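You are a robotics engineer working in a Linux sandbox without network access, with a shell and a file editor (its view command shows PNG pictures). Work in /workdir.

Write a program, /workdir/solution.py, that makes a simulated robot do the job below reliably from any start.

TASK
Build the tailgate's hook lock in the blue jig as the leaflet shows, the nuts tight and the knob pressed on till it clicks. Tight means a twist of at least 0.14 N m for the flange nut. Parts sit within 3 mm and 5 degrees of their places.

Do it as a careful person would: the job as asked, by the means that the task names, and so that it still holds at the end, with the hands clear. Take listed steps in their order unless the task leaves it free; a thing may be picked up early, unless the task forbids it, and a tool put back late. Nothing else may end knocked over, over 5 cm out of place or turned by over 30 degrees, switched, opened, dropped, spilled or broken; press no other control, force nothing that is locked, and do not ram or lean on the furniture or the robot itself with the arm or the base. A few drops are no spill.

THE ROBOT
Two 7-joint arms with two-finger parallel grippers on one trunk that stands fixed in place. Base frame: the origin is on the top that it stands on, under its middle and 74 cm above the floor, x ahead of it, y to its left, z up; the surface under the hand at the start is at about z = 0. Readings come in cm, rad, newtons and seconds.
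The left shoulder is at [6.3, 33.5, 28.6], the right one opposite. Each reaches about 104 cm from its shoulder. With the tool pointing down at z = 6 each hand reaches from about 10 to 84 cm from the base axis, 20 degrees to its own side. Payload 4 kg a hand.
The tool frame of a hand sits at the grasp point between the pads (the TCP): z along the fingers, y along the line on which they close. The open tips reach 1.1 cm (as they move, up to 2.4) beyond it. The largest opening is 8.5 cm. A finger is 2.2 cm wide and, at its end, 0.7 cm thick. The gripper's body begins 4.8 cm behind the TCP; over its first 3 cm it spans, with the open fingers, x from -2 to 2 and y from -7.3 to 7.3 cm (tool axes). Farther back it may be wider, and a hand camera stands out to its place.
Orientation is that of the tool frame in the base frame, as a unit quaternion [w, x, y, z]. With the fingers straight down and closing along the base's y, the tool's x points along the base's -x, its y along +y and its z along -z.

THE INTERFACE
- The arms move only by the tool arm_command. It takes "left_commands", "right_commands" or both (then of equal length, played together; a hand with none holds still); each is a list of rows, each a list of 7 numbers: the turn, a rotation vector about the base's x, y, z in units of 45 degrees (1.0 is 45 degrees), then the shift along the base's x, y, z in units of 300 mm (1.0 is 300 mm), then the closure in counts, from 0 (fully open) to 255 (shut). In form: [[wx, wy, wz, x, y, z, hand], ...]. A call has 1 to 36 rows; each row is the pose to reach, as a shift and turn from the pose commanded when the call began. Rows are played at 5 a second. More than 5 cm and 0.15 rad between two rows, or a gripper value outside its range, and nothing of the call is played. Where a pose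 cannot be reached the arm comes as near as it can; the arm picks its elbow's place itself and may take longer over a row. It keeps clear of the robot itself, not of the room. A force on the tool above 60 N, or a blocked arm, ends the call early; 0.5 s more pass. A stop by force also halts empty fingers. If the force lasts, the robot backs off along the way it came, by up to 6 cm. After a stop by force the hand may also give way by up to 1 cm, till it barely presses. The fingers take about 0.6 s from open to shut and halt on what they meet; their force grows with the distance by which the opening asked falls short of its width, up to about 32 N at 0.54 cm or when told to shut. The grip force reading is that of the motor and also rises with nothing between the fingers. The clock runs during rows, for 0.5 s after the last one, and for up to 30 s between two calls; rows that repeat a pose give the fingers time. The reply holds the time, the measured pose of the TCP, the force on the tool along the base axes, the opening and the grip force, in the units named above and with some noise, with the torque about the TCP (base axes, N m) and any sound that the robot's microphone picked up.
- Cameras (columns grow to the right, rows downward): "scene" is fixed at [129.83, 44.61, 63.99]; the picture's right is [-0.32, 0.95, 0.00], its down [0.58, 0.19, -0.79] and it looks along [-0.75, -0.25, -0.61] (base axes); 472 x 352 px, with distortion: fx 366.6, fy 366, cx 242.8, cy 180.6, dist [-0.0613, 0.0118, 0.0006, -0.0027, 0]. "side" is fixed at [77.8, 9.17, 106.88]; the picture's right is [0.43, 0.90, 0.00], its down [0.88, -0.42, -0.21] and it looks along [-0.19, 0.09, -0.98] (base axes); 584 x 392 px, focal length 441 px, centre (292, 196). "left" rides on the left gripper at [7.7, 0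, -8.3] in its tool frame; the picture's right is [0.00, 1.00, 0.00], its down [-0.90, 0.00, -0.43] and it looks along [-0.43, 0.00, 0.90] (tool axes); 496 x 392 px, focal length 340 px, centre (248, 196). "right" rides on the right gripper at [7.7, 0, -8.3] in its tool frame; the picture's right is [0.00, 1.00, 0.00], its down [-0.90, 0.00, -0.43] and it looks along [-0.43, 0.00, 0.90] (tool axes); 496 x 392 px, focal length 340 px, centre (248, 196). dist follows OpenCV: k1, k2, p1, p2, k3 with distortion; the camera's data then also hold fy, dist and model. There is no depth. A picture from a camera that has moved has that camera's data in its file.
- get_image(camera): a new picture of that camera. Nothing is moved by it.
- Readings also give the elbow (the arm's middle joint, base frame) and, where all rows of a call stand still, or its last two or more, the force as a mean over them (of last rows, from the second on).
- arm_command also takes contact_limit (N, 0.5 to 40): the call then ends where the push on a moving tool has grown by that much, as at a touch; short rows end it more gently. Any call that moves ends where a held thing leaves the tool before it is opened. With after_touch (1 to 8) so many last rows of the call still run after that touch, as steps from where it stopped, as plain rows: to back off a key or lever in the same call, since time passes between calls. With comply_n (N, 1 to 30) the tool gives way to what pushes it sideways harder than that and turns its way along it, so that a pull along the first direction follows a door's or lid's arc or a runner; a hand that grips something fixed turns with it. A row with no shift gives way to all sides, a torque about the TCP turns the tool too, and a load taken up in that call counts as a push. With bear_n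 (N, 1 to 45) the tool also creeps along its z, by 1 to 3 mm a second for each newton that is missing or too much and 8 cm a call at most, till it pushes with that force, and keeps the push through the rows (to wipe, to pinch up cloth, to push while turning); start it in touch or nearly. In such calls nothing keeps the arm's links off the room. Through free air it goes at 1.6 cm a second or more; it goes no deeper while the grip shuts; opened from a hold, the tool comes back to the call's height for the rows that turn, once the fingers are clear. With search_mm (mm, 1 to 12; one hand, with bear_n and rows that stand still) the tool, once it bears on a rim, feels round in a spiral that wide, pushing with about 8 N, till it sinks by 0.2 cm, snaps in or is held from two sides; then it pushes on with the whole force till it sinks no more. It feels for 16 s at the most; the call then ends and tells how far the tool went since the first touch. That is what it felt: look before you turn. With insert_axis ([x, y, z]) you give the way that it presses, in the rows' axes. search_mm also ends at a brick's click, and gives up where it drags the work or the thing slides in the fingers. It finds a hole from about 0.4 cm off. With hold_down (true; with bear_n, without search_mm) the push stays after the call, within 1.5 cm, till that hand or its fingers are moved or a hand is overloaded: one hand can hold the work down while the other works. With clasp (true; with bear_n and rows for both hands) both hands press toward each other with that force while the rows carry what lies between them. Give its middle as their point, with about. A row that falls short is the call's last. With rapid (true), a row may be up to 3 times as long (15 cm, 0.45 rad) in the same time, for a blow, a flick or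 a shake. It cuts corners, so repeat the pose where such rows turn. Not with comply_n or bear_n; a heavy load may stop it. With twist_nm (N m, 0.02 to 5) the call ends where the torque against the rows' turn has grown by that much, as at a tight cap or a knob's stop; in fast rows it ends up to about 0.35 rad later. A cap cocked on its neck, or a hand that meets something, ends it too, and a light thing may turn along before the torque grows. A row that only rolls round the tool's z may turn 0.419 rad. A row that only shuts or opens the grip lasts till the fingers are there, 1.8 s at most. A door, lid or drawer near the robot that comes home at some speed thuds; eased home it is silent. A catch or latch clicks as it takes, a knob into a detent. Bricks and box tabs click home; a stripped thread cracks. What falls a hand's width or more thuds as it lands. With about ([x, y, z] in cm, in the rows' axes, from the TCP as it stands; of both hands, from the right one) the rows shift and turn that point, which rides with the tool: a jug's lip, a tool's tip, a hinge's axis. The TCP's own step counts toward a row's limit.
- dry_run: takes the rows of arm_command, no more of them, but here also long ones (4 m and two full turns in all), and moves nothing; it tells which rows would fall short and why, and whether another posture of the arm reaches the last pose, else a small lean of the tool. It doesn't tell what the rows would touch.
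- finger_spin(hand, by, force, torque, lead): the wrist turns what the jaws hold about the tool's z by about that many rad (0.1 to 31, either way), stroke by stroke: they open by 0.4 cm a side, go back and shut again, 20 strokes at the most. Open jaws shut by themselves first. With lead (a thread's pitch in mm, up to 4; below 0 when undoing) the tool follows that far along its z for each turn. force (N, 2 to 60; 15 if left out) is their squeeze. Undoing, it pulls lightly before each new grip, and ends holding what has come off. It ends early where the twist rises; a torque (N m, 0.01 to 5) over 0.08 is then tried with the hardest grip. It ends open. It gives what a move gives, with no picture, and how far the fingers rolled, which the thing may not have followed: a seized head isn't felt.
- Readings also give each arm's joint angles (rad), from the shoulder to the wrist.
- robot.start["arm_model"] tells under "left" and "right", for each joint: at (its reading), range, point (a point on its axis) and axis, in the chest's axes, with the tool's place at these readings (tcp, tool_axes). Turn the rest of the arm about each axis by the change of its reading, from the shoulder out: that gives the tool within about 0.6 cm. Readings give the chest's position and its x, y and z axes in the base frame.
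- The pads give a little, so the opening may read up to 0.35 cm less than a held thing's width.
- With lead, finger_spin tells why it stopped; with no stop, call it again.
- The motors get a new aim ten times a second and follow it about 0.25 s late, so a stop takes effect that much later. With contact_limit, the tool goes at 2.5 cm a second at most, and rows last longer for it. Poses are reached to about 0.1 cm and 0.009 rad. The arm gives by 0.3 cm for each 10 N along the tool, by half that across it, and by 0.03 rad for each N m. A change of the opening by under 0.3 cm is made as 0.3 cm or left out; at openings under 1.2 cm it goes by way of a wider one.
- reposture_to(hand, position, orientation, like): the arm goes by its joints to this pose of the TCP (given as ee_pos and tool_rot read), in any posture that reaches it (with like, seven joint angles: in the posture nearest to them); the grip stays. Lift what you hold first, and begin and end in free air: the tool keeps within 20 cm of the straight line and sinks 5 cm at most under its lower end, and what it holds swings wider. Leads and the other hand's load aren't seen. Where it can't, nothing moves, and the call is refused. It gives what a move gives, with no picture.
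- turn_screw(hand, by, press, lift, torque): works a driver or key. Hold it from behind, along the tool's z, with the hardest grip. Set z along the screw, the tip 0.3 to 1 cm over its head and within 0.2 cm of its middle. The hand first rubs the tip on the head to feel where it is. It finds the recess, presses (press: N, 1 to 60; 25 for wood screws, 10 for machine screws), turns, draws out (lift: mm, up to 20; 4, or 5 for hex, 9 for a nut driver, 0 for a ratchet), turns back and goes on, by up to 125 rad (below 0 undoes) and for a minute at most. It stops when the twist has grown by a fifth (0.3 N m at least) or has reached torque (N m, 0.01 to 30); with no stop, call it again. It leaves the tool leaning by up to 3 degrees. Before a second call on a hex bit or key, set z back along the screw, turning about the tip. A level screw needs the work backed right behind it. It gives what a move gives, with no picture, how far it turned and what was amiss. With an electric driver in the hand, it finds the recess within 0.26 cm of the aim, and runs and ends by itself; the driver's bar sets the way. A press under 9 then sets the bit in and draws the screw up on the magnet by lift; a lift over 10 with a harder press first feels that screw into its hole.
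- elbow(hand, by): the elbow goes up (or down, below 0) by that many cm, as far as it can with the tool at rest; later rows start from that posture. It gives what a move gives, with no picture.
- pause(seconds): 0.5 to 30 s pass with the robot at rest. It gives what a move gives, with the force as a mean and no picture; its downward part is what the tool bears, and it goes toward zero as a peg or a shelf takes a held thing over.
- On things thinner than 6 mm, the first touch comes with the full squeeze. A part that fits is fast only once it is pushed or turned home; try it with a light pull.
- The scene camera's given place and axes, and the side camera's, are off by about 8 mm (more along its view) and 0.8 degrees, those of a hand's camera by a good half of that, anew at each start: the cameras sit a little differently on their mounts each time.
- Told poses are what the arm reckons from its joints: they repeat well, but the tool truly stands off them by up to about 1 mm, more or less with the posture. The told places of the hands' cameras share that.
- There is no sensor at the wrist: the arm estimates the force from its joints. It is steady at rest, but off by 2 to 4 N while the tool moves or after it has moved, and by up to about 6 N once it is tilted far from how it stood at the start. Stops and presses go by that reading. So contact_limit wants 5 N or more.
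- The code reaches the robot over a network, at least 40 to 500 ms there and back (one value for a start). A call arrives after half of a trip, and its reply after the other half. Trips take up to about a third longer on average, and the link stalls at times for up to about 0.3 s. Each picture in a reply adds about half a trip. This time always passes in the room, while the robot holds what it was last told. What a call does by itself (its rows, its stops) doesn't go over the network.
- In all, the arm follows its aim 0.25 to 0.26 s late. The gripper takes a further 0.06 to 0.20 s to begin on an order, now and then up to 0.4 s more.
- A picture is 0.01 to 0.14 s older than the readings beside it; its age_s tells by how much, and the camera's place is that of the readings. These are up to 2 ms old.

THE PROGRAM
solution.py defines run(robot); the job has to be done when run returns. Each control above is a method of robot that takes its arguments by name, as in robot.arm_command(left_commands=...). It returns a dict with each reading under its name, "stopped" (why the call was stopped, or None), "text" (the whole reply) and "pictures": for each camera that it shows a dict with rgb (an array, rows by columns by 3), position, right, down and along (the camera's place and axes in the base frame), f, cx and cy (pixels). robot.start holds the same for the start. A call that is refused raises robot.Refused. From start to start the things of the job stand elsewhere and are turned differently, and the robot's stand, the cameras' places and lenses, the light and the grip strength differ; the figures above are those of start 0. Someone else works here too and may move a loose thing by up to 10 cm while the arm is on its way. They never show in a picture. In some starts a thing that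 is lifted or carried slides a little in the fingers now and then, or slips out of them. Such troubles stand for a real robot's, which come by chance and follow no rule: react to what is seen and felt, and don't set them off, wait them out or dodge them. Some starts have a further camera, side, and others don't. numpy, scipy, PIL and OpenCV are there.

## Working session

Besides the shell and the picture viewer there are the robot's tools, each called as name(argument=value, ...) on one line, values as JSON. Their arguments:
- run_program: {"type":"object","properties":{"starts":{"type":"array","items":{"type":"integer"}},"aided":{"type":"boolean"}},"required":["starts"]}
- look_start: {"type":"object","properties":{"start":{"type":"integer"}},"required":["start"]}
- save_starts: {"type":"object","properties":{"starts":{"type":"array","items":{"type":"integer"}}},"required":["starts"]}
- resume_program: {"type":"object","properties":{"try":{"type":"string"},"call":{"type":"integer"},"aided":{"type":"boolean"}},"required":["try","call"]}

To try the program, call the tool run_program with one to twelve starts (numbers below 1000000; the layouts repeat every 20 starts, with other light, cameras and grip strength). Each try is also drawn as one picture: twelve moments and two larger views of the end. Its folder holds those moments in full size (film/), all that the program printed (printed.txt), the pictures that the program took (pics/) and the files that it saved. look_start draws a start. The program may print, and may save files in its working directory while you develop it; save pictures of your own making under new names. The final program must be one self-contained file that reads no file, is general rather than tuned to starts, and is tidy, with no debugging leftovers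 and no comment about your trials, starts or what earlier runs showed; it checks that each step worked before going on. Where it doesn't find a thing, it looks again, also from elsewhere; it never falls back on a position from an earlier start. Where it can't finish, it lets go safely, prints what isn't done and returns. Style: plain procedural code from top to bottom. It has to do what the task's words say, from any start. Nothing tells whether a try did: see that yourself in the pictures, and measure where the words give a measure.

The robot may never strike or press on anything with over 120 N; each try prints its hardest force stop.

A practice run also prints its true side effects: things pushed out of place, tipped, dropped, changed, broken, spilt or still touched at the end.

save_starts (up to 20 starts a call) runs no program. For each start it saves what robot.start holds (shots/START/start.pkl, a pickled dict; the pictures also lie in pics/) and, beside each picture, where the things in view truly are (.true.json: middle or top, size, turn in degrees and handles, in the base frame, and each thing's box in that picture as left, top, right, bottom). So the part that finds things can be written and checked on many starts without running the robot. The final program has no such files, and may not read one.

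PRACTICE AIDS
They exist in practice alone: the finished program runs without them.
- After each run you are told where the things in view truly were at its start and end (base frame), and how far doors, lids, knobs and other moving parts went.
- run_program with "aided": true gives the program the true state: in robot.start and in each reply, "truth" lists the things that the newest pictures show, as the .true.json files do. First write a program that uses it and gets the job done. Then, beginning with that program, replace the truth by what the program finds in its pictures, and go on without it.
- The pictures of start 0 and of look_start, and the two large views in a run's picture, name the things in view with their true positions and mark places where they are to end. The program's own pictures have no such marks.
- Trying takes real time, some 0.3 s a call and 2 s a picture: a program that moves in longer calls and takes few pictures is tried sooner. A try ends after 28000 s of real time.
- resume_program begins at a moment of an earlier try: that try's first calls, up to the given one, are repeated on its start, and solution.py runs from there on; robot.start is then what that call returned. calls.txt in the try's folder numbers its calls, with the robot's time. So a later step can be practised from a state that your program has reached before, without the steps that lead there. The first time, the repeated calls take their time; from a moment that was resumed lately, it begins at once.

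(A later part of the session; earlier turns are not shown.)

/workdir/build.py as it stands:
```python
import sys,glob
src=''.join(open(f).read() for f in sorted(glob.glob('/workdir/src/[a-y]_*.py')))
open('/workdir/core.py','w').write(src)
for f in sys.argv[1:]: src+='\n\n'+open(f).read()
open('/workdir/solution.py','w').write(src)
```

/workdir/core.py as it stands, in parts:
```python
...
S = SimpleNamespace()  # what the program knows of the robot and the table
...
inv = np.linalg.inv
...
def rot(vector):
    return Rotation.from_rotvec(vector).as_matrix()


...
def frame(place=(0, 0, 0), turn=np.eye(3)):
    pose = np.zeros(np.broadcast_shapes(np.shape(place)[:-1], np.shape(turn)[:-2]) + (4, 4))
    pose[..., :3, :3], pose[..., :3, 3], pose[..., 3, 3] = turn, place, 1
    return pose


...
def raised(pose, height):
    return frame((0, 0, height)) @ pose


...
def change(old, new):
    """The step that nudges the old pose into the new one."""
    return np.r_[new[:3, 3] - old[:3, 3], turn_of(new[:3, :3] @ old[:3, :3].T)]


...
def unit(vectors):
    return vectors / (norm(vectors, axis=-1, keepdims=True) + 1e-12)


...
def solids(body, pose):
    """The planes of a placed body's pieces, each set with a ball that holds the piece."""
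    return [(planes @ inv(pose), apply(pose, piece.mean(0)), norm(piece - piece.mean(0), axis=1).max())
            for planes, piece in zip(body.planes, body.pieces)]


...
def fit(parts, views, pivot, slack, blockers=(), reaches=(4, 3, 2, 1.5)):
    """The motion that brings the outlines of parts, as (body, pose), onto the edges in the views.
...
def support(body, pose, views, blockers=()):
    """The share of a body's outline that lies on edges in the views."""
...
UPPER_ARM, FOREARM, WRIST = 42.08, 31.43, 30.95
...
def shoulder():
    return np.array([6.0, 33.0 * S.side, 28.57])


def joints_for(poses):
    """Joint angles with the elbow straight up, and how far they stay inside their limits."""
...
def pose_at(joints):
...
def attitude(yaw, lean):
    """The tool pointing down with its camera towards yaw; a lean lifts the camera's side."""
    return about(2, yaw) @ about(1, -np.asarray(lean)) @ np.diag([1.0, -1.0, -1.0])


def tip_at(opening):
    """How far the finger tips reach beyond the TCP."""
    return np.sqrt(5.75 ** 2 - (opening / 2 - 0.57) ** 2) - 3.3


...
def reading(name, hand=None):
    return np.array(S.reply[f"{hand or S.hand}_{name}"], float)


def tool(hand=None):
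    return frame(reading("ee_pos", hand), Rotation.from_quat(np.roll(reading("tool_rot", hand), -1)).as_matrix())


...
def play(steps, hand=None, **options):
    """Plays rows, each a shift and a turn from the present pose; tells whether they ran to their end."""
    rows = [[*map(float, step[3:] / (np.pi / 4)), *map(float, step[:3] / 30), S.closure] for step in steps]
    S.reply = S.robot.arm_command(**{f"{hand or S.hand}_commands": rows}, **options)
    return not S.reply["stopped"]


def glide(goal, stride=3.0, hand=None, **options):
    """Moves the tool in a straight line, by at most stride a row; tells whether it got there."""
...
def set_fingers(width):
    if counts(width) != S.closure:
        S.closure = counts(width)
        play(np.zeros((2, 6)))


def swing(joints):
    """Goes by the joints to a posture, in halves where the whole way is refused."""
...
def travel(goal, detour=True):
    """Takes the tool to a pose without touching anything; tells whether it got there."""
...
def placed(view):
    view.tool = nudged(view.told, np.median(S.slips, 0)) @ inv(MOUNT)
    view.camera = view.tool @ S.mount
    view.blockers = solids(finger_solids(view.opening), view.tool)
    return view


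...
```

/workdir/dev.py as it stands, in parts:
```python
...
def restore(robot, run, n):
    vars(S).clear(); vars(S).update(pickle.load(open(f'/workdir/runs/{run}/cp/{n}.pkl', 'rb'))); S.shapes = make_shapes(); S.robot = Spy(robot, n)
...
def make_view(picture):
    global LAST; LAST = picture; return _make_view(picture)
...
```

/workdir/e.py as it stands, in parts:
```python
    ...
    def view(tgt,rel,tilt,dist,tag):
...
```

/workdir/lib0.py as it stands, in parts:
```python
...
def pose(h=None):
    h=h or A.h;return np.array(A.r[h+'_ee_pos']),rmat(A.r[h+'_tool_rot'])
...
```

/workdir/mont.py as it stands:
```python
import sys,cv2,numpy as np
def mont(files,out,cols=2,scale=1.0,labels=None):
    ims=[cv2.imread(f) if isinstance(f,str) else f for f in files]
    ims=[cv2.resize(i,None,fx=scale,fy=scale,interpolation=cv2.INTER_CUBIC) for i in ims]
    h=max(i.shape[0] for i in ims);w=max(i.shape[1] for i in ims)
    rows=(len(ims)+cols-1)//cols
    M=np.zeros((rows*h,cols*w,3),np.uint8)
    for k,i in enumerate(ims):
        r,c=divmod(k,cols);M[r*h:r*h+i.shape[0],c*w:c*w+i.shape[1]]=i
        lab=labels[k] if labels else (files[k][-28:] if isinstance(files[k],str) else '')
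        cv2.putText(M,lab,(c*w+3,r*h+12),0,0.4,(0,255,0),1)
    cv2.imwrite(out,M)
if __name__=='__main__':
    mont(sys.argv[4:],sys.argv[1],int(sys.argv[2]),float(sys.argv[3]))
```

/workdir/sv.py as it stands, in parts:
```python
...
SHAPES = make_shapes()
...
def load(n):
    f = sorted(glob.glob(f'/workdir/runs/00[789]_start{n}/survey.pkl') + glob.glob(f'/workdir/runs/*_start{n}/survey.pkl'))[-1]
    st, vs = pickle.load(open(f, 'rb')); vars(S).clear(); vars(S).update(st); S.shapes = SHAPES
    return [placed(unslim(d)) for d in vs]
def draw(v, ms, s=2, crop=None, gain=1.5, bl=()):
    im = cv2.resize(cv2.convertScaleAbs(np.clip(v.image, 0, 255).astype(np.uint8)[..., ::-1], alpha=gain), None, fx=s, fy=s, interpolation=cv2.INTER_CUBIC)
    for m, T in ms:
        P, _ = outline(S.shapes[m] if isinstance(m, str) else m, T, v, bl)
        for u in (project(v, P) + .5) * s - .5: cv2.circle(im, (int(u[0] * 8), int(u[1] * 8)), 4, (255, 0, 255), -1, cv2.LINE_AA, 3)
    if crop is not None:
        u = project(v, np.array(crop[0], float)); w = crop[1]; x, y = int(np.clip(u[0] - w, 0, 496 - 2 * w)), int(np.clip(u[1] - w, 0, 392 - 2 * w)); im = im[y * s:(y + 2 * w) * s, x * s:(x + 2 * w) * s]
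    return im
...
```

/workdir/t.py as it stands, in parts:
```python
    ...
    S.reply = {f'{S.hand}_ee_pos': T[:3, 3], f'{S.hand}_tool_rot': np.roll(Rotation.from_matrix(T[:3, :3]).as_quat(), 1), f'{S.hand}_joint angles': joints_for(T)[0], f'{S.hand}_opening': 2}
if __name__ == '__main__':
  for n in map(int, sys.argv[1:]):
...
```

run_program(starts=[6,12], aided=true)

```text
start 6: the program ran to its end; ended at 119 s after 59 calls; force stops 0; side effects: hl back is still touched; picture: runs/010_start6/film.png
truly, at the start (base frame, cm): back plate middle [91.1, -1.7, 2.8], turned 71.0 degrees; lock hook middle [81.0, 28.3, 0.5], turned 168.0 degrees; lock lever middle [75.5, 13.5, 1.4], turned -21.0 degrees; link bar middle [60.7, 28.5, 0.4], turned 63.0 degrees; pivot bush middle [36.0, 23.5, 1.7], turned 37.0 degrees; thrust washer middle [51.1, 31.0, 1.4], turned 174.0 degrees; spacer collar middle [18.2, 25.3, 0.9], turned 16.0 degrees; link pin middle [27.5, 33.0, 3.9], turned 180.0 degrees; pivot bush middle [28.1, 17.3, 1.7], turned -103.0 degrees; thrust washer middle [45.4, 31.3, 1.4], turned -180.0 degrees; spacer collar middle [6.8, 20.5, 0.9], turned -25.0 degrees; link pin middle [22.0, 33.0, 3.9], turned -180.0 degrees; rubber buffer middle [69.7, 35.3, 1.7], turned -134.0 degrees; cover plate middle [20.2, -5.7, 1.2], turned 72.0 degrees; safety pin middle [33.7, 13.3, 1.3], turned -79.0 degrees; flange nut middle [50.8, 26.3, 0.7], turned -29.0 degrees
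truly, at the end (base frame, cm): back plate middle [87.4, -0.5, 4.3], turned 68.0 degrees; lock hook middle [81.0, 28.3, 0.5], turned 168.0 degrees; lock lever middle [75.5, 13.5, 1.4], turned -21.0 degrees; link bar middle [60.7, 28.5, 0.4], turned 63.0 degrees; pivot bush middle [36.0, 23.5, 1.7], turned 37.0 degrees; thrust washer middle [51.1, 31.0, 1.4], turned 174.0 degrees; spacer collar middle [18.2, 25.3, 0.9], turned 16.0 degrees; link pin middle [27.5, 33.0, 3.9], turned 180.0 degrees; pivot bush middle [28.1, 17.3, 1.7], turned -103.0 degrees; thrust washer middle [45.4, 31.3, 1.4], turned -180.0 degrees; spacer collar middle [6.8, 20.5, 0.9], turned -25.0 degrees; link pin middle [22.0, 33.0, 3.9], turned -180.0 degrees; rubber buffer middle [69.7, 35.3, 1.7], turned -134.0 degrees; cover plate middle [20.2, -5.7, 1.2], turned 72.0 degrees; safety pin middle [33.7, 13.3, 1.3], turned -79.0 degrees; flange nut middle [50.8, 26.3, 0.7], turned -29.0 degrees
True 21
failed 0
0 119.3 17.853698952

start 12: the program ran to its end; ended at 104 s after 59 calls; force stops 0; side effects: hl back is still touched; picture: runs/010_start12/film.png
truly, at the start (base frame, cm): back plate middle [14.2, 0.6, 2.8], turned -62.0 degrees; lock hook middle [22.8, -28.0, 0.5], turned 33.0 degrees; lock lever middle [31.6, -7.0, 1.4], turned 60.0 degrees; link bar middle [37.8, -31.1, 0.4], turned 81.0 degrees; pivot bush middle [53.5, -26.1, 1.7], turned -173.0 degrees; thrust washer middle [49.0, -31.5, 1.4], turned 0.0 degrees; spacer collar middle [98.9, -7.8, 0.9], turned -48.0 degrees; link pin middle [72.5, -33.0, 3.9], turned 0.0 degrees; pivot bush middle [76.8, -28.0, 1.7], turned -122.0 degrees; thrust washer middle [54.8, -31.0, 1.4], turned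 1.0 degrees; spacer collar middle [79.8, -23.5, 0.9], turned 58.0 degrees; link pin middle [78.0, -33.0, 3.9], turned 0.0 degrees; rubber buffer middle [60.9, -1.3, 1.7], turned 156.0 degrees; cover plate middle [85.5, -8.3, 1.2], turned -118.0 degrees; safety pin middle [65.2, -30.2, 0.8], turned -153.0 degrees; flange nut middle [70.8, -10.3, 0.7], turned 91.0 degrees
truly, at the end (base frame, cm): back plate middle [14.4, 0.7, 6.2], turned -61.0 degrees; lock hook middle [22.8, -28.0, 0.5], turned 33.0 degrees; lock lever middle [31.6, -7.0, 1.4], turned 60.0 degrees; link bar middle [37.8, -31.1, 0.4], turned 81.0 degrees; pivot bush middle [53.5, -26.1, 1.7], turned -173.0 degrees; thrust washer middle [49.0, -31.5, 1.4], turned 0.0 degrees; spacer collar middle [98.9, -7.8, 0.9], turned -48.0 degrees; link pin middle [72.5, -33.0, 3.9], turned 0.0 degrees; pivot bush middle [76.8, -28.0, 1.7], turned -122.0 degrees; thrust washer middle [54.8, -31.0, 1.4], turned 1.0 degrees; spacer collar middle [79.8, -23.5, 0.9], turned 58.0 degrees; link pin middle [78.0, -33.0, 3.9], turned 0.0 degrees; rubber buffer middle [60.9, -1.3, 1.7], turned 156.0 degrees; cover plate middle [85.5, -8.3, 1.2], turned -118.0 degrees; safety pin middle [65.2, -30.2, 0.8], turned -153.0 degrees; flange nut middle [70.8, -10.3, 0.7], turned 91.0 degrees
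True 20
failed 0
0 103.5 17.417050465
```

```bash
cd /workdir && for s in 6 12; do sed -n '/CHECKPOINT/,$p' runs/010_start$s/log.txt | cut -c1-330; done; cat > lv.py <<'EOF'
exec(open('/workdir/sv.py').read())
def view_at(run, n):
    pic, png, op, st = pickle.load(open(f'/workdir/runs/{run}/views/{n}.pkl', 'rb')); vars(S).clear(); vars(S).update(st); S.shapes = SHAPES
    v = make_view({**pic, 'rgb': cv2.imdecode(png, 1)}); v.told, v.opening, v.wood = v.camera, op, S.wood; v.truth = pic.get('truth'); return placed(v)
def cp(run, n):
    vars(S).clear(); vars(S).update(pickle.load(open(f'/workdir/runs/{run}/cp/{n}.pkl', 'rb'))); S.shapes = SHAPES
def show(run, n, s=2, gain=1.3, crop=None, lines=True):
    v = view_at(run, n); ms = [(t.kind, t.pose if t is not S.held else v.tool @ S.grip) for t in S.things if t.kind != 'leaflet']
    bl = [x for k, p in ms for x in solids(S.shapes[k], p)]
    return draw(v, ms if lines else [], s, crop, gain, bl)
def nums(run): return sorted(int(f.split('/')[-1][:-4]) for f in glob.glob(f'/workdir/runs/{run}/views/*.pkl'))
if __name__ == '__main__':
    import sys
    run = sys.argv[1]; ns = [int(x) for x in sys.argv[2:]]
    ns = nums(run)[ns[0]:] if ns[0] < 0 else ns
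    mont([show(run, n, 2 if len(ns) < 5 else 1) for n in ns], '/workdir/v/a.png', 2 if len(ns) < 5 else 4, 1, [str(n) for n in ns])
EOF
sed -i "s/^if __name__ == '__main__':/if __name__ == '__main__' and len(__import__('sys').argv) > 2:/" lv.py; python -c "
exec(open('lv.py').read())
mont([show(r,n,1) for r in ('010_start6','010_start12') for n in nums(r)[-3:]],'v/a.png',3,1.3)"
```

```text
CHECKPOINT 45 step 0 back plate
46 t=98.0 arm_co 2r d=[0. 0. 0.] w=[0. 0. 0.] g=201  -> [21.21, 28.91, 21.19] F [1.3, -1.1, 1.7] T [0.06, 0.14, 0.11] op 1.8 0.0  | left joints allow a turn about the tool's z of: [3.316, -4.538]
47 t=102.2 repost   -> [79.02, 0.35, 14.82] F [0.2, -1.0, 3.0] T [0.14, 0.43, -0.08] op 1.8 0.1  | 
48 image left
49 t=104.0 arm_co 3r d=[3.928 5.85  0.01 ] w=[ 0.002  0.002 -0.002] g=201  -> [82.95, 6.24, 14.79] F [-0.1, -1.2, 2.7] T [0.12, 0.36, 0.14] op 1.8 0.0  | left joints allow a turn about the tool's z of: [3.316, -4.014]
50 image left
   # review back plate 0.963 [90.699 -2.506  0.254] True
   # plan back plate 1.53 True [87.438 -1.102  5.53 ] 40.002
51 t=106.5 arm_co 4r d=[ 4.488 -7.342 -5.673] w=[ 0.001 -0.002 -0.002] g=201  -> [87.36, -1.09, 9.16] F [1.0, -1.9, 2.4] T [0.26, 0.49, 0.07] op 1.8 0.1  | left joints allow a turn about the tool's z of: [2.967, -3.84]
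52 t=107.4 arm_co 1r d=[ 0.078 -0.012 -0.043] w=[-0.006  0.     0.005] g=201  -> [87.49, -1.11, 9.14] F [0.7, -1.0, 2.4] T [0.2, 0.51, 0.12] op 1.8 0.2  | left joints allow a turn about the tool's z of: [2.967, -3.84]
53 t=108.4 arm_co 1r d=[-0.052  0.008 -0.023] w=[ 0.003  0.003 -0.003] g=201  -> [87.49, -1.11, 9.15] F [0.8, -1.0, 2.1] T [0.19, 0.38, 0.17] op 1.8 0.1  | left joints allow a turn about the tool's z of: [2.967, -3.84]
54 t=109.5 arm_co 1r d=[-0.052  0.008 -0.033] w=[-0.006 -0.002  0.004] g=201  -> [87.4, -1.04, 9.16] F [1.8, -1.5, 3.7] T [0.32, 0.57, 0.07] op 1.8 0.1  | left joints allow a turn about the tool's z of: [2.967, -3.84]
55 t=112.3 arm_co 10r d=[ 0.038 -0.062 -3.63 ] w=[ 0.008 -0.003 -0.005] g=201 {'contact_limit': 9} -> [87.43, -1.1, 5.41] F [0.6, -1.2, 3.8] T [0.21, 0.47, 0.19] op 1.8 0.1  | left joints allow a turn about the tool's z of: [2.967, -3.84]
56 t=113.8 arm_co 2r d=[0. 0. 0.] w=[0. 0. 0.] g=254  -> [87.43, -1.1, 5.43] F [0.6, -0.3, 4.6] T [0.15, 0.48, 0.16] op 0.95 35.8  | left joints allow a turn about the tool's z of: [2.967, -3.84]
57 t=116.5 arm_co 7r d=[0. 0. 4.] w=[0. 0. 0.] g=254  -> [86.78, -0.93, 6.42] F [1.4, -2.3, -0.7] T [0.07, 0.49, 0.24] op 0.95 36.3 stopped in row 7 (left hand): the arm was blocked; the commanded pose is now the measured one | left joints allow a turn about the tool's z of: [2.967, -3.84] / stops so far: 1 / stopped in row 7 (l
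58 image left
   # grip back plate 0.942 [-0.357  0.112  0.044 -0.032 -0.076  0.011] 0.95
59 t=119.3 arm_co 8r d=[ 0.  0. 21.] w=[0. 0. 0.] g=254  -> [85.08, -0.27, 11.3] F [0.9, -1.2, -4.6] T [0.2, 0.33, 0.0] op 0.95 35.5 stopped in row 8 (left hand): the arm was blocked; the commanded pose is now the measured one | left joints allow a turn about the tool's z of: [2.793, -3.491] / stops so far: 2 / stopped in row 8 
CHECKPOINT 59 end
CHECKPOINT 46 step 0 back plate
47 t=85.0 arm_co 2r d=[0. 0. 0.] w=[0. 0. 0.] g=201  -> [16.27, -25.16, 20.93] F [0.7, 0.2, -0.7] T [-0.05, 0.02, -0.03] op 1.81 0.1  | right joints allow a turn about the tool's z of: [3.665, -2.094]
48 t=91.5 repost   -> [17.89, -0.4, 17.56] F [0.8, 0.1, -1.5] T [0.01, 0.0, 0.13] op 1.81 0.1  | 
49 image right
50 t=92.9 arm_co 3r d=[-3.321  6.144  0.024] w=[0.003 0.003 0.   ] g=201  -> [14.55, 5.76, 17.53] F [1.2, -0.2, -0.6] T [0.05, 0.0, 0.07] op 1.81 0.1  | right joints allow a turn about the tool's z of: [5.934, -1.92]
51 image right
   # review back plate 0.911 [13.911  1.479  0.198] True
   # plan back plate 0.0 True [16.201  2.71   5.597] -0.0
52 t=95.1 arm_co 4r d=[ 1.651 -3.05  -8.603] w=[ 0.001 -0.006  0.   ] g=201  -> [16.2, 2.61, 9.01] F [1.1, 0.4, -0.1] T [-0.05, 0.14, 0.14] op 1.81 0.0  | right joints allow a turn about the tool's z of: [4.363, -1.92]
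53 t=95.9 arm_co 1r d=[ 0.001  0.1   -0.083] w=[-0.     0.002  0.002] g=201  -> [16.24, 2.73, 8.9] F [1.0, -1.7, 0.3] T [0.31, 0.05, 0.12] op 1.81 0.0  | right joints allow a turn about the tool's z of: [4.363, -1.92]
54 t=96.8 arm_co 1r d=[-0.039 -0.02   0.027] w=[-0.001  0.004  0.002] g=201  -> [16.21, 2.75, 8.91] F [-0.9, -0.2, -0.7] T [0.18, -0.31, 0.11] op 1.81 0.1  | right joints allow a turn about the tool's z of: [4.363, -1.92]
55 t=97.6 arm_co 1r d=[-0.009 -0.04   0.017] w=[-0.005 -0.005 -0.006] g=201  -> [16.2, 2.67, 8.93] F [0.8, 0.0, -1.6] T [0.11, 0.03, 0.11] op 1.81 0.1  | right joints allow a turn about the tool's z of: [4.363, -1.92]
56 t=100.0 arm_co 9r d=[ 0.001  0.04  -3.333] w=[0.001 0.004 0.002] g=201 {'contact_limit': 9} -> [16.17, 2.77, 5.55] F [-0.3, -0.2, 0.3] T [0.15, -0.09, 0.16] op 1.81 0.0  | right joints allow a turn about the tool's z of: [3.84, -1.92]
57 t=101.5 arm_co 2r d=[0. 0. 0.] w=[0. 0. 0.] g=254  -> [16.18, 2.73, 5.67] F [1.0, -0.7, -0.2] T [0.22, 0.04, 0.16] op 0.97 37.0  | right joints allow a turn about the tool's z of: [3.84, -1.92]
58 t=103.5 arm_co 7r d=[0. 0. 4.] w=[0. 0. 0.] g=254  -> [16.21, 2.76, 9.62] F [-1.0, 0.5, -6.0] T [0.04, -0.25, 0.11] op 0.97 36.9  | right joints allow a turn about the tool's z of: [4.538, -1.92]
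59 image right
   # grip back plate 0.354 [-0.029 -0.035  0.031 -0.003  0.002 -0.01 ] 0.97
CHECKPOINT 59 end
```

View /workdir/v/a.png

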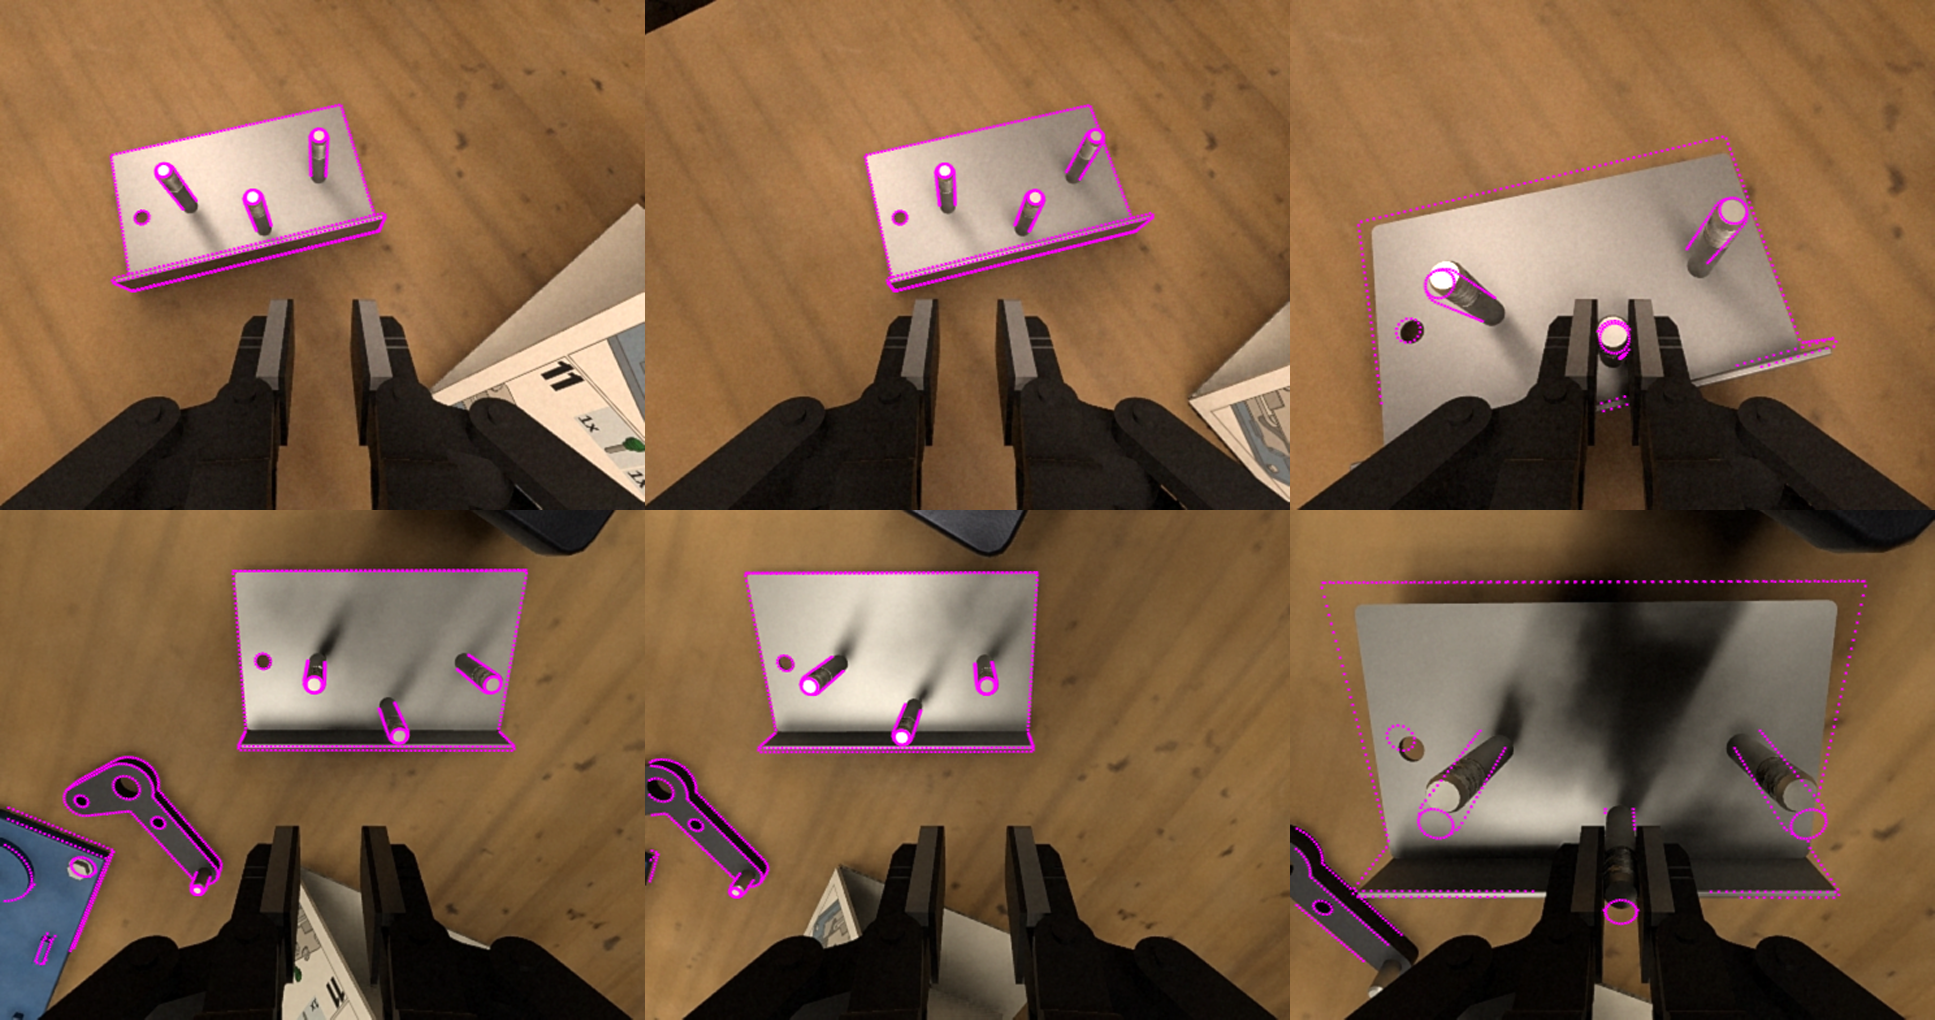

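```bash
cd /workdir && python -c "
exec(open('lv.py').read())
for n in (48,50,58): view_at('010_start6',n); print(n,reading('joint angles'),reading('elbow'),joints_for(tool())[0])
print(S.reply['text'])
cp('010_start6',59); print(reading('joint angles'),reading('elbow'),joints_for(tool())[0]); print(S.reply['text'])
" ; tail -5 runs/010_start6/calls.txt | cut -c1-300
cat > x_exp.py <<'EOF'
def run(robot):
    restore(robot, '010_start12', 46)
    goal = frame(S.jig.pose[:3, 3] + (4, 0, 12), attitude(1.5, 0))
    travel(goal)
    def show(tag):
        print(f"{tag:14s}", change(goal, tool()) * (10, 10, 10, 1000, 1000, 1000), reading('joint angles'), reading('ft_force'))
    show('arrive')
    for k in range(4): play(np.zeros((1, 6))); show('zero')
    for k in range(2): S.reply = S.robot.pause(seconds=1); show('pause')
    for d in (0.02,) * 5 + (-0.02,) * 6: play([np.array([d, 0, 0, 0, 0, 0])]); show(f'x{d}')
    for d in (0.05,) * 3 + (-0.05,) * 3: play([np.array([0, d, 0, 0, 0, 0])]); show(f'y{d}')
    for d in (-0.3,) * 6 + (0.3,) * 3: play([np.array([0, 0, d * k / 4, 0, 0, 0]) for k in range(1, 5)]); show(f'z{d}')
    for d in (-0.3,) * 4: play([np.array([0, 0, d * k / 4, 0, 0, 0]) for k in range(1, 5)], contact_limit=6); show(f'cz{d}')
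EOF
python build.py dev.py x_exp.py
```

```text
48 [ 0.36   0.913 -0.003  1.185 -0.405  0.387  0.559] [37.4  21.81 54.29] [ 0.363  0.913  0.     1.186 -0.408  0.384  0.559]
50 [ 0.22   0.962 -0.066  1.08  -0.394  0.468  0.651] [39.8  26.01 52.69] [ 0.252  0.959  0.     1.08  -0.487  0.484  0.704]
58 [ 0.349  1.241  0.035  0.696 -0.353  0.586  0.485] [43.6  19.9  42.19] [ 0.34   1.243  0.     0.695 -0.303  0.582  0.462]
t: 116.5
left_ee_pos: [86.78, -0.93, 6.42]
left_tool_rot: [0.099, 0.904, -0.28, 0.309]
left_ft_force: [1.4, -2.3, -0.7]
left_torque: [0.07, 0.49, 0.24]
left_opening: 0.95
left_gripper_force: 36.3
left_joint angles: [0.349, 1.241, 0.035, 0.696, -0.353, 0.586, 0.485]
left_elbow: [43.6, 19.9, 42.19]
right_ee_pos: [46.01, -27.03, 42.9]
right_tool_rot: [0.0, 0.0, 1.0, 0.0]
right_ft_force: [1.3, 4.4, 0.3]
right_torque: [-0.8, 0.29, -0.22]
right_opening: 8.53
right_gripper_force: 0.0
right_joint angles: [0.201, 0.222, 0.077, 1.213, -0.017, 1.707, 3.012]
right_elbow: [15.19, -31.71, 69.6]
left joints allow a turn about the tool's z of: [2.967, -3.84]
chest position: [-0.01, 0.0, 28.59]
chest axes: [[1.0, 0.0, -0.0001], [0.0, 1.0, 0.0], [0.0001, 0.0, 1.0]]
stops so far: 1
stopped in row 7 (left hand): the arm was blocked; the commanded pose is now the measured one
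[ 0.356  1.251  0.087  0.431 -0.284  0.981  0.34 ] [43.6  19.59 41.79] [ 0.342  1.251  0.     0.434 -0.19   0.971  0.317]
t: 119.3
left_ee_pos: [85.08, -0.27, 11.3]
left_tool_rot: [0.092, 0.925, -0.281, 0.238]
left_ft_force: [0.9, -1.2, -4.6]
left_torque: [0.2, 0.33, 0.0]
left_opening: 0.95
left_gripper_force: 35.5
left_joint angles: [0.356, 1.251, 0.087, 0.431, -0.284, 0.981, 0.34]
left_elbow: [43.6, 19.59, 41.79]
right_ee_pos: [46.01, -27.03, 42.91]
right_tool_rot: [0.0, 0.0, 1.0, 0.0]
right_ft_force: [1.5, 4.6, 0.0]
right_torque: [-0.78, 0.33, -0.19]
right_opening: 8.53
right_gripper_force: 0.0
right_joint angles: [0.201, 0.222, 0.077, 1.213, -0.017, 1.707, 3.012]
right_elbow: [15.19, -31.71, 69.6]
left joints allow a turn about the tool's z of: [2.793, -3.491]
chest position: [-0.01, 0.0, 28.59]
chest axes: [[1.0, 0.0, -0.0002], [0.0, 1.0, 0.0], [0.0002, 0.0, 1.0]]
stops so far: 2
stopped in row 8 (left hand): the arm was blocked; the commanded pose is now the measured one
55 112.3 s arm_command
56 113.8 s arm_command
57 116.5 s arm_command
58 116.7 s get_image
59 119.3 s arm_command
```

resume_program(try="010_start12", call=46, aided=true)

```text
start 12: the program ran to its end; ended at 117 s after 37 calls; force stops 0; side effects: none; picture: runs/011_start12/film.png
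truly, at the start (base frame, cm): back plate middle [14.2, 0.6, 2.8], turned -62.0 degrees; lock hook middle [22.8, -28.0, 0.5], turned 33.0 degrees; lock lever middle [31.6, -7.0, 1.4], turned 60.0 degrees; link bar middle [37.8, -31.1, 0.4], turned 81.0 degrees; pivot bush middle [53.5, -26.1, 1.7], turned -173.0 degrees; thrust washer middle [49.0, -31.5, 1.4], turned 0.0 degrees; spacer collar middle [98.9, -7.8, 0.9], turned -48.0 degrees; link pin middle [72.5, -33.0, 3.9], turned 0.0 degrees; pivot bush middle [76.8, -28.0, 1.7], turned -122.0 degrees; thrust washer middle [54.8, -31.0, 1.4], turned 1.0 degrees; spacer collar middle [79.8, -23.5, 0.9], turned 58.0 degrees; link pin middle [78.0, -33.0, 3.9], turned 0.0 degrees; rubber buffer middle [60.9, -1.3, 1.7], turned 156.0 degrees; cover plate middle [85.5, -8.3, 1.2], turned -118.0 degrees; safety pin middle [65.2, -30.2, 0.8], turned -153.0 degrees; flange nut middle [70.8, -10.3, 0.7], turned 91.0 degrees
truly, at the end (base frame, cm): back plate middle [14.2, 0.6, 2.8], turned -62.0 degrees; lock hook middle [22.8, -28.0, 0.5], turned 33.0 degrees; lock lever middle [31.6, -7.0, 1.4], turned 60.0 degrees; link bar middle [37.8, -31.1, 0.4], turned 81.0 degrees; pivot bush middle [53.5, -26.1, 1.7], turned -173.0 degrees; thrust washer middle [49.0, -31.5, 1.4], turned 0.0 degrees; spacer collar middle [98.9, -7.8, 0.9], turned -48.0 degrees; link pin middle [72.5, -33.0, 3.9], turned 0.0 degrees; pivot bush middle [76.8, -28.0, 1.7], turned -122.0 degrees; thrust washer middle [54.8, -31.0, 1.4], turned 1.0 degrees; spacer collar middle [79.8, -23.5, 0.9], turned 58.0 degrees; link pin middle [78.0, -33.0, 3.9], turned 0.0 degrees; rubber buffer middle [60.9, -1.3, 1.7], turned 156.0 degrees; cover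 plate middle [85.5, -8.3, 1.2], turned -118.0 degrees; safety pin middle [65.2, -30.2, 0.8], turned -153.0 degrees; flange nut middle [70.8, -10.3, 0.7], turned 91.0 degrees
-0.017  0.932  1.171] [ 0.9 -0.1  0.5]
y0.05          [-0.502  0.178  0.652  1.464  1.364  1.468] [ 0.356  0.654  0.017  1.559 -0.017  0.93   1.169] [ 1.1 -0.3 -1.5]
y0.05          [-0.002  1.078  0.852  2.827 -0.1    1.468] [ 0.358  0.654  0.017  1.555 -0.017  0.932  1.168] [ 1.5 -0.9 -2.1]
y0.05          [-0.102  0.978  0.752  1.464  1.364  1.468] [ 0.358  0.656  0.017  1.555 -0.017  0.932  1.168] [ 1.5 -0.8 -1.9]
y-0.05         [-0.102  0.978  0.852  1.464  1.364  1.468] [ 0.358  0.654  0.017  1.555 -0.017  0.932  1.168] [ 1.6 -0.9 -2. ]
y-0.05         [-0.302  0.178  0.652  1.464  1.364  1.468] [ 0.356  0.654  0.017  1.559 -0.017  0.93   1.169] [-0.4 -0.5 -0.9]
y-0.05         [-0.302  0.278  0.852  2.827 -0.1    1.468] [ 0.356  0.654  0.017  1.557 -0.017  0.93   1.169] [-0.5 -0.5 -0.9]
z-0.3          [-0.802  0.078 -2.748  1.464  1.364  1.468] [ 0.356  0.658  0.017  1.562 -0.016  0.922  1.169] [ 0.1  0.1 -1.8]
z-0.3          [-0.102  0.278 -5.248  1.464  1.364  1.468] [ 0.356  0.663  0.017  1.564 -0.016  0.916  1.169] [ 0.3 -0.4 -0.8]
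z-0.3          [-0.202  0.278 -8.448  1.464  1.364  1.468] [ 0.356  0.668  0.016  1.566 -0.016  0.908  1.169] [-0.8 -0.2 -0.7]
z-0.3          [ -0.202  -0.422 -11.548   1.464   1.364   1.468] [ 0.354  0.672  0.016  1.571 -0.016  0.899  1.169] [ 0.2 -1.1 -0.8]
z-0.3          [ -0.102  -0.422 -14.048   1.464   1.364   1.468] [ 0.354  0.675  0.016  1.573 -0.016  0.894  1.169] [0.3 0.6 0.1]
z-0.3          [ -0.002  -0.422 -17.648   1.464   1.364   1.468] [ 0.353  0.681  0.016  1.576 -0.016  0.885  1.169] [ 0.7 -0.2 -0.2]
z0.3           [ -0.302  -0.522 -15.148   1.464   1.364   1.468] [ 0.353  0.677  0.014  1.574 -0.016  0.89   1.169] [ 0.3  0.4 -0.6]
z0.3           [ -0.402  -0.122 -12.648   1.464   1.364   1.468] [ 0.354  0.674  0.014  1.571 -0.014  0.897  1.168] [ 0.1  0.3 -1. ]
z0.3           [-0.002  0.178 -9.548  2.827 -0.1    1.468] [ 0.353  0.67   0.014  1.567 -0.014  0.904  1.168] [-0.3 -0.9 -1. ]
cz-0.3         [ -0.202  -0.022 -11.748   1.464   1.364   1.468] [ 0.353  0.674  0.014  1.569 -0.014  0.899  1.168] [-0.7 -0.7 -0.5]
cz-0.3         [ -0.602   0.178 -15.248   1.464   1.364   1.468] [ 0.353  0.677  0.012  1.574 -0.014  0.89   1.168] [0.6 0.6 0.6]
cz-0.3         [ -0.502   0.078 -18.548   1.464   1.364   1.468] [ 0.353  0.682  0.012  1.576 -0.014  0.883  1.168] [ 0.2  0.1 -0.8]
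cz-0.3         [ -0.002  -0.022 -20.848   1.464   1.364   1.468] [ 0.353  0.688  0.012  1.578 -0.014  0.876  1.168] [-0.2  0.2  0.4]
```

```bash
cd /workdir && head -22 runs/011_start12/printed.txt; python -c "
exec(open('lv.py').read())
import pickle
d=pickle.load(open('shots/0/start.pkl','rb')); print(d['arm_model']['left']); print(d['text'][:1500])" | cut -c1-1500
```

```text
arrive         [ 0.598 -0.322  0.852  2.827 -0.1    1.468] [ 0.356  0.654  0.017  1.555 -0.017  0.932  1.171] [0.9 0.  0.6]
zero           [ 0.498 -0.322  0.852  1.464  1.364  1.468] [ 0.356  0.654  0.017  1.555 -0.017  0.932  1.171] [1.  0.  0.5]
zero           [ 0.498 -0.322  0.752  1.464  1.364  1.468] [ 0.356  0.654  0.017  1.555 -0.017  0.932  1.171] [1.  0.  0.5]
zero           [ 0.498 -0.322  0.752  1.464  1.364  1.468] [ 0.356  0.654  0.017  1.555 -0.017  0.932  1.171] [1.  0.  0.4]
zero           [ 0.498 -0.422  0.752  1.464  1.364  1.468] [ 0.356  0.654  0.019  1.555 -0.017  0.932  1.171] [0.9 0.  0.5]
pause          [ 0.498 -0.322  0.752  1.464  1.364  1.468] [ 0.356  0.654  0.017  1.555 -0.017  0.932  1.171] [0.9 0.  0.6]
pause          [ 0.498 -0.322  0.752  1.464  1.364  1.468] [ 0.356  0.654  0.017  1.555 -0.017  0.932  1.171] [0.9 0.  0.4]
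x0.02          [ 0.498 -0.322  0.752  1.464  1.364  1.468] [ 0.356  0.654  0.017  1.555 -0.017  0.932  1.171] [ 0.8 -0.2  0.6]
x0.02          [ 0.498 -0.322  0.752  1.464  1.364  1.468] [ 0.356  0.654  0.017  1.555 -0.017  0.932  1.171] [1.  0.  0.5]
x0.02          [ 0.498 -0.422  0.752  1.464  1.364  1.468] [ 0.356  0.654  0.017  1.555 -0.017  0.932  1.171] [0.9 0.  0.4]
x0.02          [ 0.498 -0.322  0.752  1.464  1.364  1.468] [ 0.356  0.654  0.017  1.555 -0.017  0.932  1.171] [0.8 0.  0.5]
x0.02          [ 0.498 -0.322  0.752  1.464  1.364  1.468] [ 0.356  0.654  0.017  1.555 -0.017  0.932  1.171] [ 0.9 -0.1  0.4]
x-0.02         [ 0.498 -0.322  0.752  1.464  1.364  1.468] [ 0.356  0.654  0.017  1.555 -0.017  0.932  1.171] [ 0.8 -0.2  0.4]
x-0.02         [ 0.498 -0.322  0.752  1.464  1.364  1.468] [ 0.356  0.654  0.017  1.555 -0.017  0.932  1.171] [0.8 0.  0.5]
x-0.02         [ 0.498 -0.322  0.752  1.464  1.364  1.468] [ 0.356  0.654  0.017  1.555 -0.017  0.932  1.171] [1.  0.  0.4]
x-0.02         [ 0.498 -0.322  0.752  1.464  1.364  1.468] [ 0.356  0.654  0.019  1.555 -0.017  0.932  1.171] [ 1.  -0.1  0.3]
x-0.02         [ 0.498 -0.322  0.752  1.464  1.364  1.468] [ 0.356  0.654  0.017  1.555 -0.017  0.932  1.171] [0.9 0.  0.5]
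x-0.02         [ 0.498 -0.322  0.752  1.464  1.364  1.468] [ 0.356  0.654  0.017  1.555 -0.017  0.932  1.171] [ 0.9 -0.1  0.5]
y0.05          [-0.502  0.178  0.652  1.464  1.364  1.468] [ 0.356  0.654  0.017  1.559 -0.017  0.93   1.169] [ 1.1 -0.3 -1.5]
y0.05          [-0.002  1.078  0.852  2.827 -0.1    1.468] [ 0.358  0.654  0.017  1.555 -0.017  0.932  1.168] [ 1.5 -0.9 -2.1]
y0.05          [-0.102  0.978  0.752  1.464  1.364  1.468] [ 0.358  0.656  0.017  1.555 -0.017  0.932  1.168] [ 1.5 -0.8 -1.9]
y-0.05         [-0.102  0.978  0.852  1.464  1.364  1.468] [ 0.358  0.654  0.017  1.555 -0.017  0.932  1.168] [ 1.6 -0.9 -2. ]
{'at': [0.55083, 0.4105, 1.07844, 1.53467, -0.36408, 1.41459, -2.59181], 'range': [[-3.05433, 3.05433], [-2.19911, 2.19911], [-3.05433, 3.05433], [0.03491, 2.53073], [-3.05433, 3.05433], [-2.04204, 2.04204], [-3.05433, 3.05433]], 'point': [[6.0, 33.0, -12.83], [6.28, 33.46, 0.0], [13.77, 29.61, 19.29], [21.2, 24.69, 38.36], [39.04, 34.92, 34.9], [47.97, 40.37, 33.25], [47.99, 40.36, 16.51]], 'axis': [[0.0, 0.0, -1.0], [0.5233, 0.8521, 0.0], [0.34, -0.2088, 0.9169], [-0.4412, 0.8256, 0.3517], [0.8423, 0.5162, -0.1553], [-0.5226, 0.8526, -0.0001], [0.0003, 0.0001, -1.0]], 'slides': [False, False, False, False, False, False, False], 'tcp': [47.99, 40.36, 2.3], 'tool_axes': [[-1.0, -0.0001, -0.0003], [-0.0001, 1.0, 0.0001], [0.0003, 0.0001, -1.0]]}
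t: 0.0
left_ee_pos: [48.0, 40.37, 30.87]
left_tool_rot: [0.0, 0.0, 1.0, 0.0]
left_ft_force: [0.0, 0.0, 0.0]
left_torque: [0.0, 0.0, 0.0]
left_opening: 8.52
left_gripper_force: 0.0
left_joint angles: [0.552, 0.41, 1.079, 1.534, -0.365, 1.414, -2.592]
left_elbow: [21.21, 24.7, 66.89]
right_ee_pos: [37.62, 0.64, 27.03]
right_tool_rot: [0.0, 0.0, 1.0, 0.0]
right_ft_force: [0.0, 0.0, 0.0]
right_torque: [0.0, 0.0, 0.0]
right_opening: 8.52
right_gripper_force: 0.0
right_joint angles: [0.784, 0.396, -0.044, 1.48, 0.017, 1.265, 2.313]
right_elbow: [17.89, -21.9, 67.39]
chest position: [0.01, 0.0, 28.54]
chest axes: [[1.0, 0.0, 0.0], [0.0, 1.0, 0.0], [0.0, 0.0, 1.0]]
```

```bash
cd /workdir && cat >> dev.py <<'EOF'
def moment(q, load=0.0):
    up, fo = np.sin(q[..., 1]), np.sin(q[..., 1] + q[..., 3]); T = pose_at(q); out = unit((T[..., :3, 3] - WRIST * T[..., :3, 2] - shoulder()) * (1, 1, 0))
    ha = (T[..., :3, 2] * out).sum(-1)
    return 9.81 * (2.05 * up + .97 * fo + .31 * ha) + load * (.4208 * up + .3143 * fo + .31 * ha)
def wide_grip(view):
    body, pose = S.shapes[S.held.kind], view.tool @ S.grip; pivot = view.tool @ frame((0, 0, tip_at(view.opening) - 0.9)); best = []
    for a in (0, -.1, .1, -.2, .2, -.3, .3):
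        for b in (0, -.1, .1):
            p = pivot @ frame(turn=rot([b, a, 0])) @ inv(pivot) @ pose
            p = fit([(body, p)], [view], pivot, (.05, .05, .05, .05, .05, .05), reaches=(12, 8, 5, 3, 2, 1.5)) @ p; best.append((support(body, p, [view]), p))
    m, p = max(best, key=lambda x: x[0]); return m, change(np.eye(4), inv(pivot) @ p @ inv(pose) @ pivot)
EOF
cat > x_exp.py <<'EOF'
def run(robot):
    restore(robot, '010_start6', 45)
    set_fingers(1.8)
    for r, lean in ((84, 40), (88, 40), (90, 40), (88, 55), (96, 55), (92, 42), (100, 65)):
        a = np.radians(-18); T = frame(shoulder() * (1, 1, 0) + (r * np.cos(a), r * np.sin(a), 10), attitude(a + np.pi, -np.radians(lean)) if 0 else attitude(a + np.radians(12), np.radians(lean)))
        q, m = joints_for(T)
        if m < 0: print(r, lean, 'out'); continue
        swing(q); z0 = tool()[2, 3]; q0 = reading('joint angles')
        ok = glide(raised(tool(), 3), .6); print(r, lean, f"M={moment(q0):.1f}", ok, f"dz={tool()[2, 3] - z0:.2f}", q0, reading('joint angles'))
        glide(frame(tool()[:3, 3] + (-8, 3, 3), tool()[:3, :3]))
EOF
python build.py dev.py x_exp.py
```

```text
(no output)
```

resume_program(try="010_start6", call=45, aided=true)

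```text
start 6: the program ran to its end; ended at 136 s after 19 calls; force stops 0; side effects: none; picture: runs/012_start6/film.png
truly, at the start (base frame, cm): back plate middle [91.1, -1.7, 2.8], turned 71.0 degrees; lock hook middle [81.0, 28.3, 0.5], turned 168.0 degrees; lock lever middle [75.5, 13.5, 1.4], turned -21.0 degrees; link bar middle [60.7, 28.5, 0.4], turned 63.0 degrees; pivot bush middle [36.0, 23.5, 1.7], turned 37.0 degrees; thrust washer middle [51.1, 31.0, 1.4], turned 174.0 degrees; spacer collar middle [18.2, 25.3, 0.9], turned 16.0 degrees; link pin middle [27.5, 33.0, 3.9], turned 180.0 degrees; pivot bush middle [28.1, 17.3, 1.7], turned -103.0 degrees; thrust washer middle [45.4, 31.3, 1.4], turned -180.0 degrees; spacer collar middle [6.8, 20.5, 0.9], turned -25.0 degrees; link pin middle [22.0, 33.0, 3.9], turned -180.0 degrees; rubber buffer middle [69.7, 35.3, 1.7], turned -134.0 degrees; cover plate middle [20.2, -5.7, 1.2], turned 72.0 degrees; safety pin middle [33.7, 13.3, 1.3], turned -79.0 degrees; flange nut middle [50.8, 26.3, 0.7], turned -29.0 degrees
truly, at the end (base frame, cm): back plate middle [91.1, -1.7, 2.8], turned 71.0 degrees; lock hook middle [81.0, 28.3, 0.5], turned 168.0 degrees; lock lever middle [75.5, 13.5, 1.4], turned -21.0 degrees; link bar middle [60.7, 28.5, 0.4], turned 63.0 degrees; pivot bush middle [36.0, 23.5, 1.7], turned 37.0 degrees; thrust washer middle [51.1, 31.0, 1.4], turned 174.0 degrees; spacer collar middle [18.2, 25.3, 0.9], turned 16.0 degrees; link pin middle [27.5, 33.0, 3.9], turned 180.0 degrees; pivot bush middle [28.1, 17.3, 1.7], turned -103.0 degrees; thrust washer middle [45.4, 31.3, 1.4], turned -180.0 degrees; spacer collar middle [6.8, 20.5, 0.9], turned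 -25.0 degrees; link pin middle [22.0, 33.0, 3.9], turned -180.0 degrees; rubber buffer middle [69.7, 35.3, 1.7], turned -134.0 degrees; cover plate middle [20.2, -5.7, 1.2], turned 72.0 degrees; safety pin middle [33.7, 13.3, 1.3], turned -79.0 degrees; flange nut middle [50.8, 26.3, 0.7], turned -29.0 degrees
84 40 M=27.9 True dz=2.99 [ 0.384  1.073  0.021  0.99   0.386  0.431 -0.571] [ 0.375  1.037 -0.002  0.97   0.377  0.487 -0.543]
88 40 M=29.5 True dz=3.11 [ 0.37   1.19  -0.014  0.726  0.346  0.569 -0.492] [ 0.365  1.152 -0.026  0.709  0.339  0.62  -0.469]
90 40 M=30.3 True dz=2.96 [ 0.365  1.265 -0.028  0.545  0.316  0.672 -0.44 ] [ 0.363  1.237 -0.038  0.513  0.307  0.73  -0.417]
88 55 M=28.3 True dz=3.07 [ 0.391  1.134 -0.012  1.073 -1.527 -0.244  1.367] [ 0.358  1.089 -0.086  1.072 -1.649 -0.284  1.546]
96 55 M=31.2 True dz=3.03 [ 0.387  1.374  0.016  0.489  0.581  0.4   -0.717] [ 0.382  1.332 -0.01   0.49   0.567  0.438 -0.677]
92 42 M=30.9 True dz=3.01 [ 0.375  1.335  0.     0.41   0.286  0.702 -0.422] [ 0.372  1.306 -0.009  0.379  0.279  0.759 -0.4  ]
100 65 out
```

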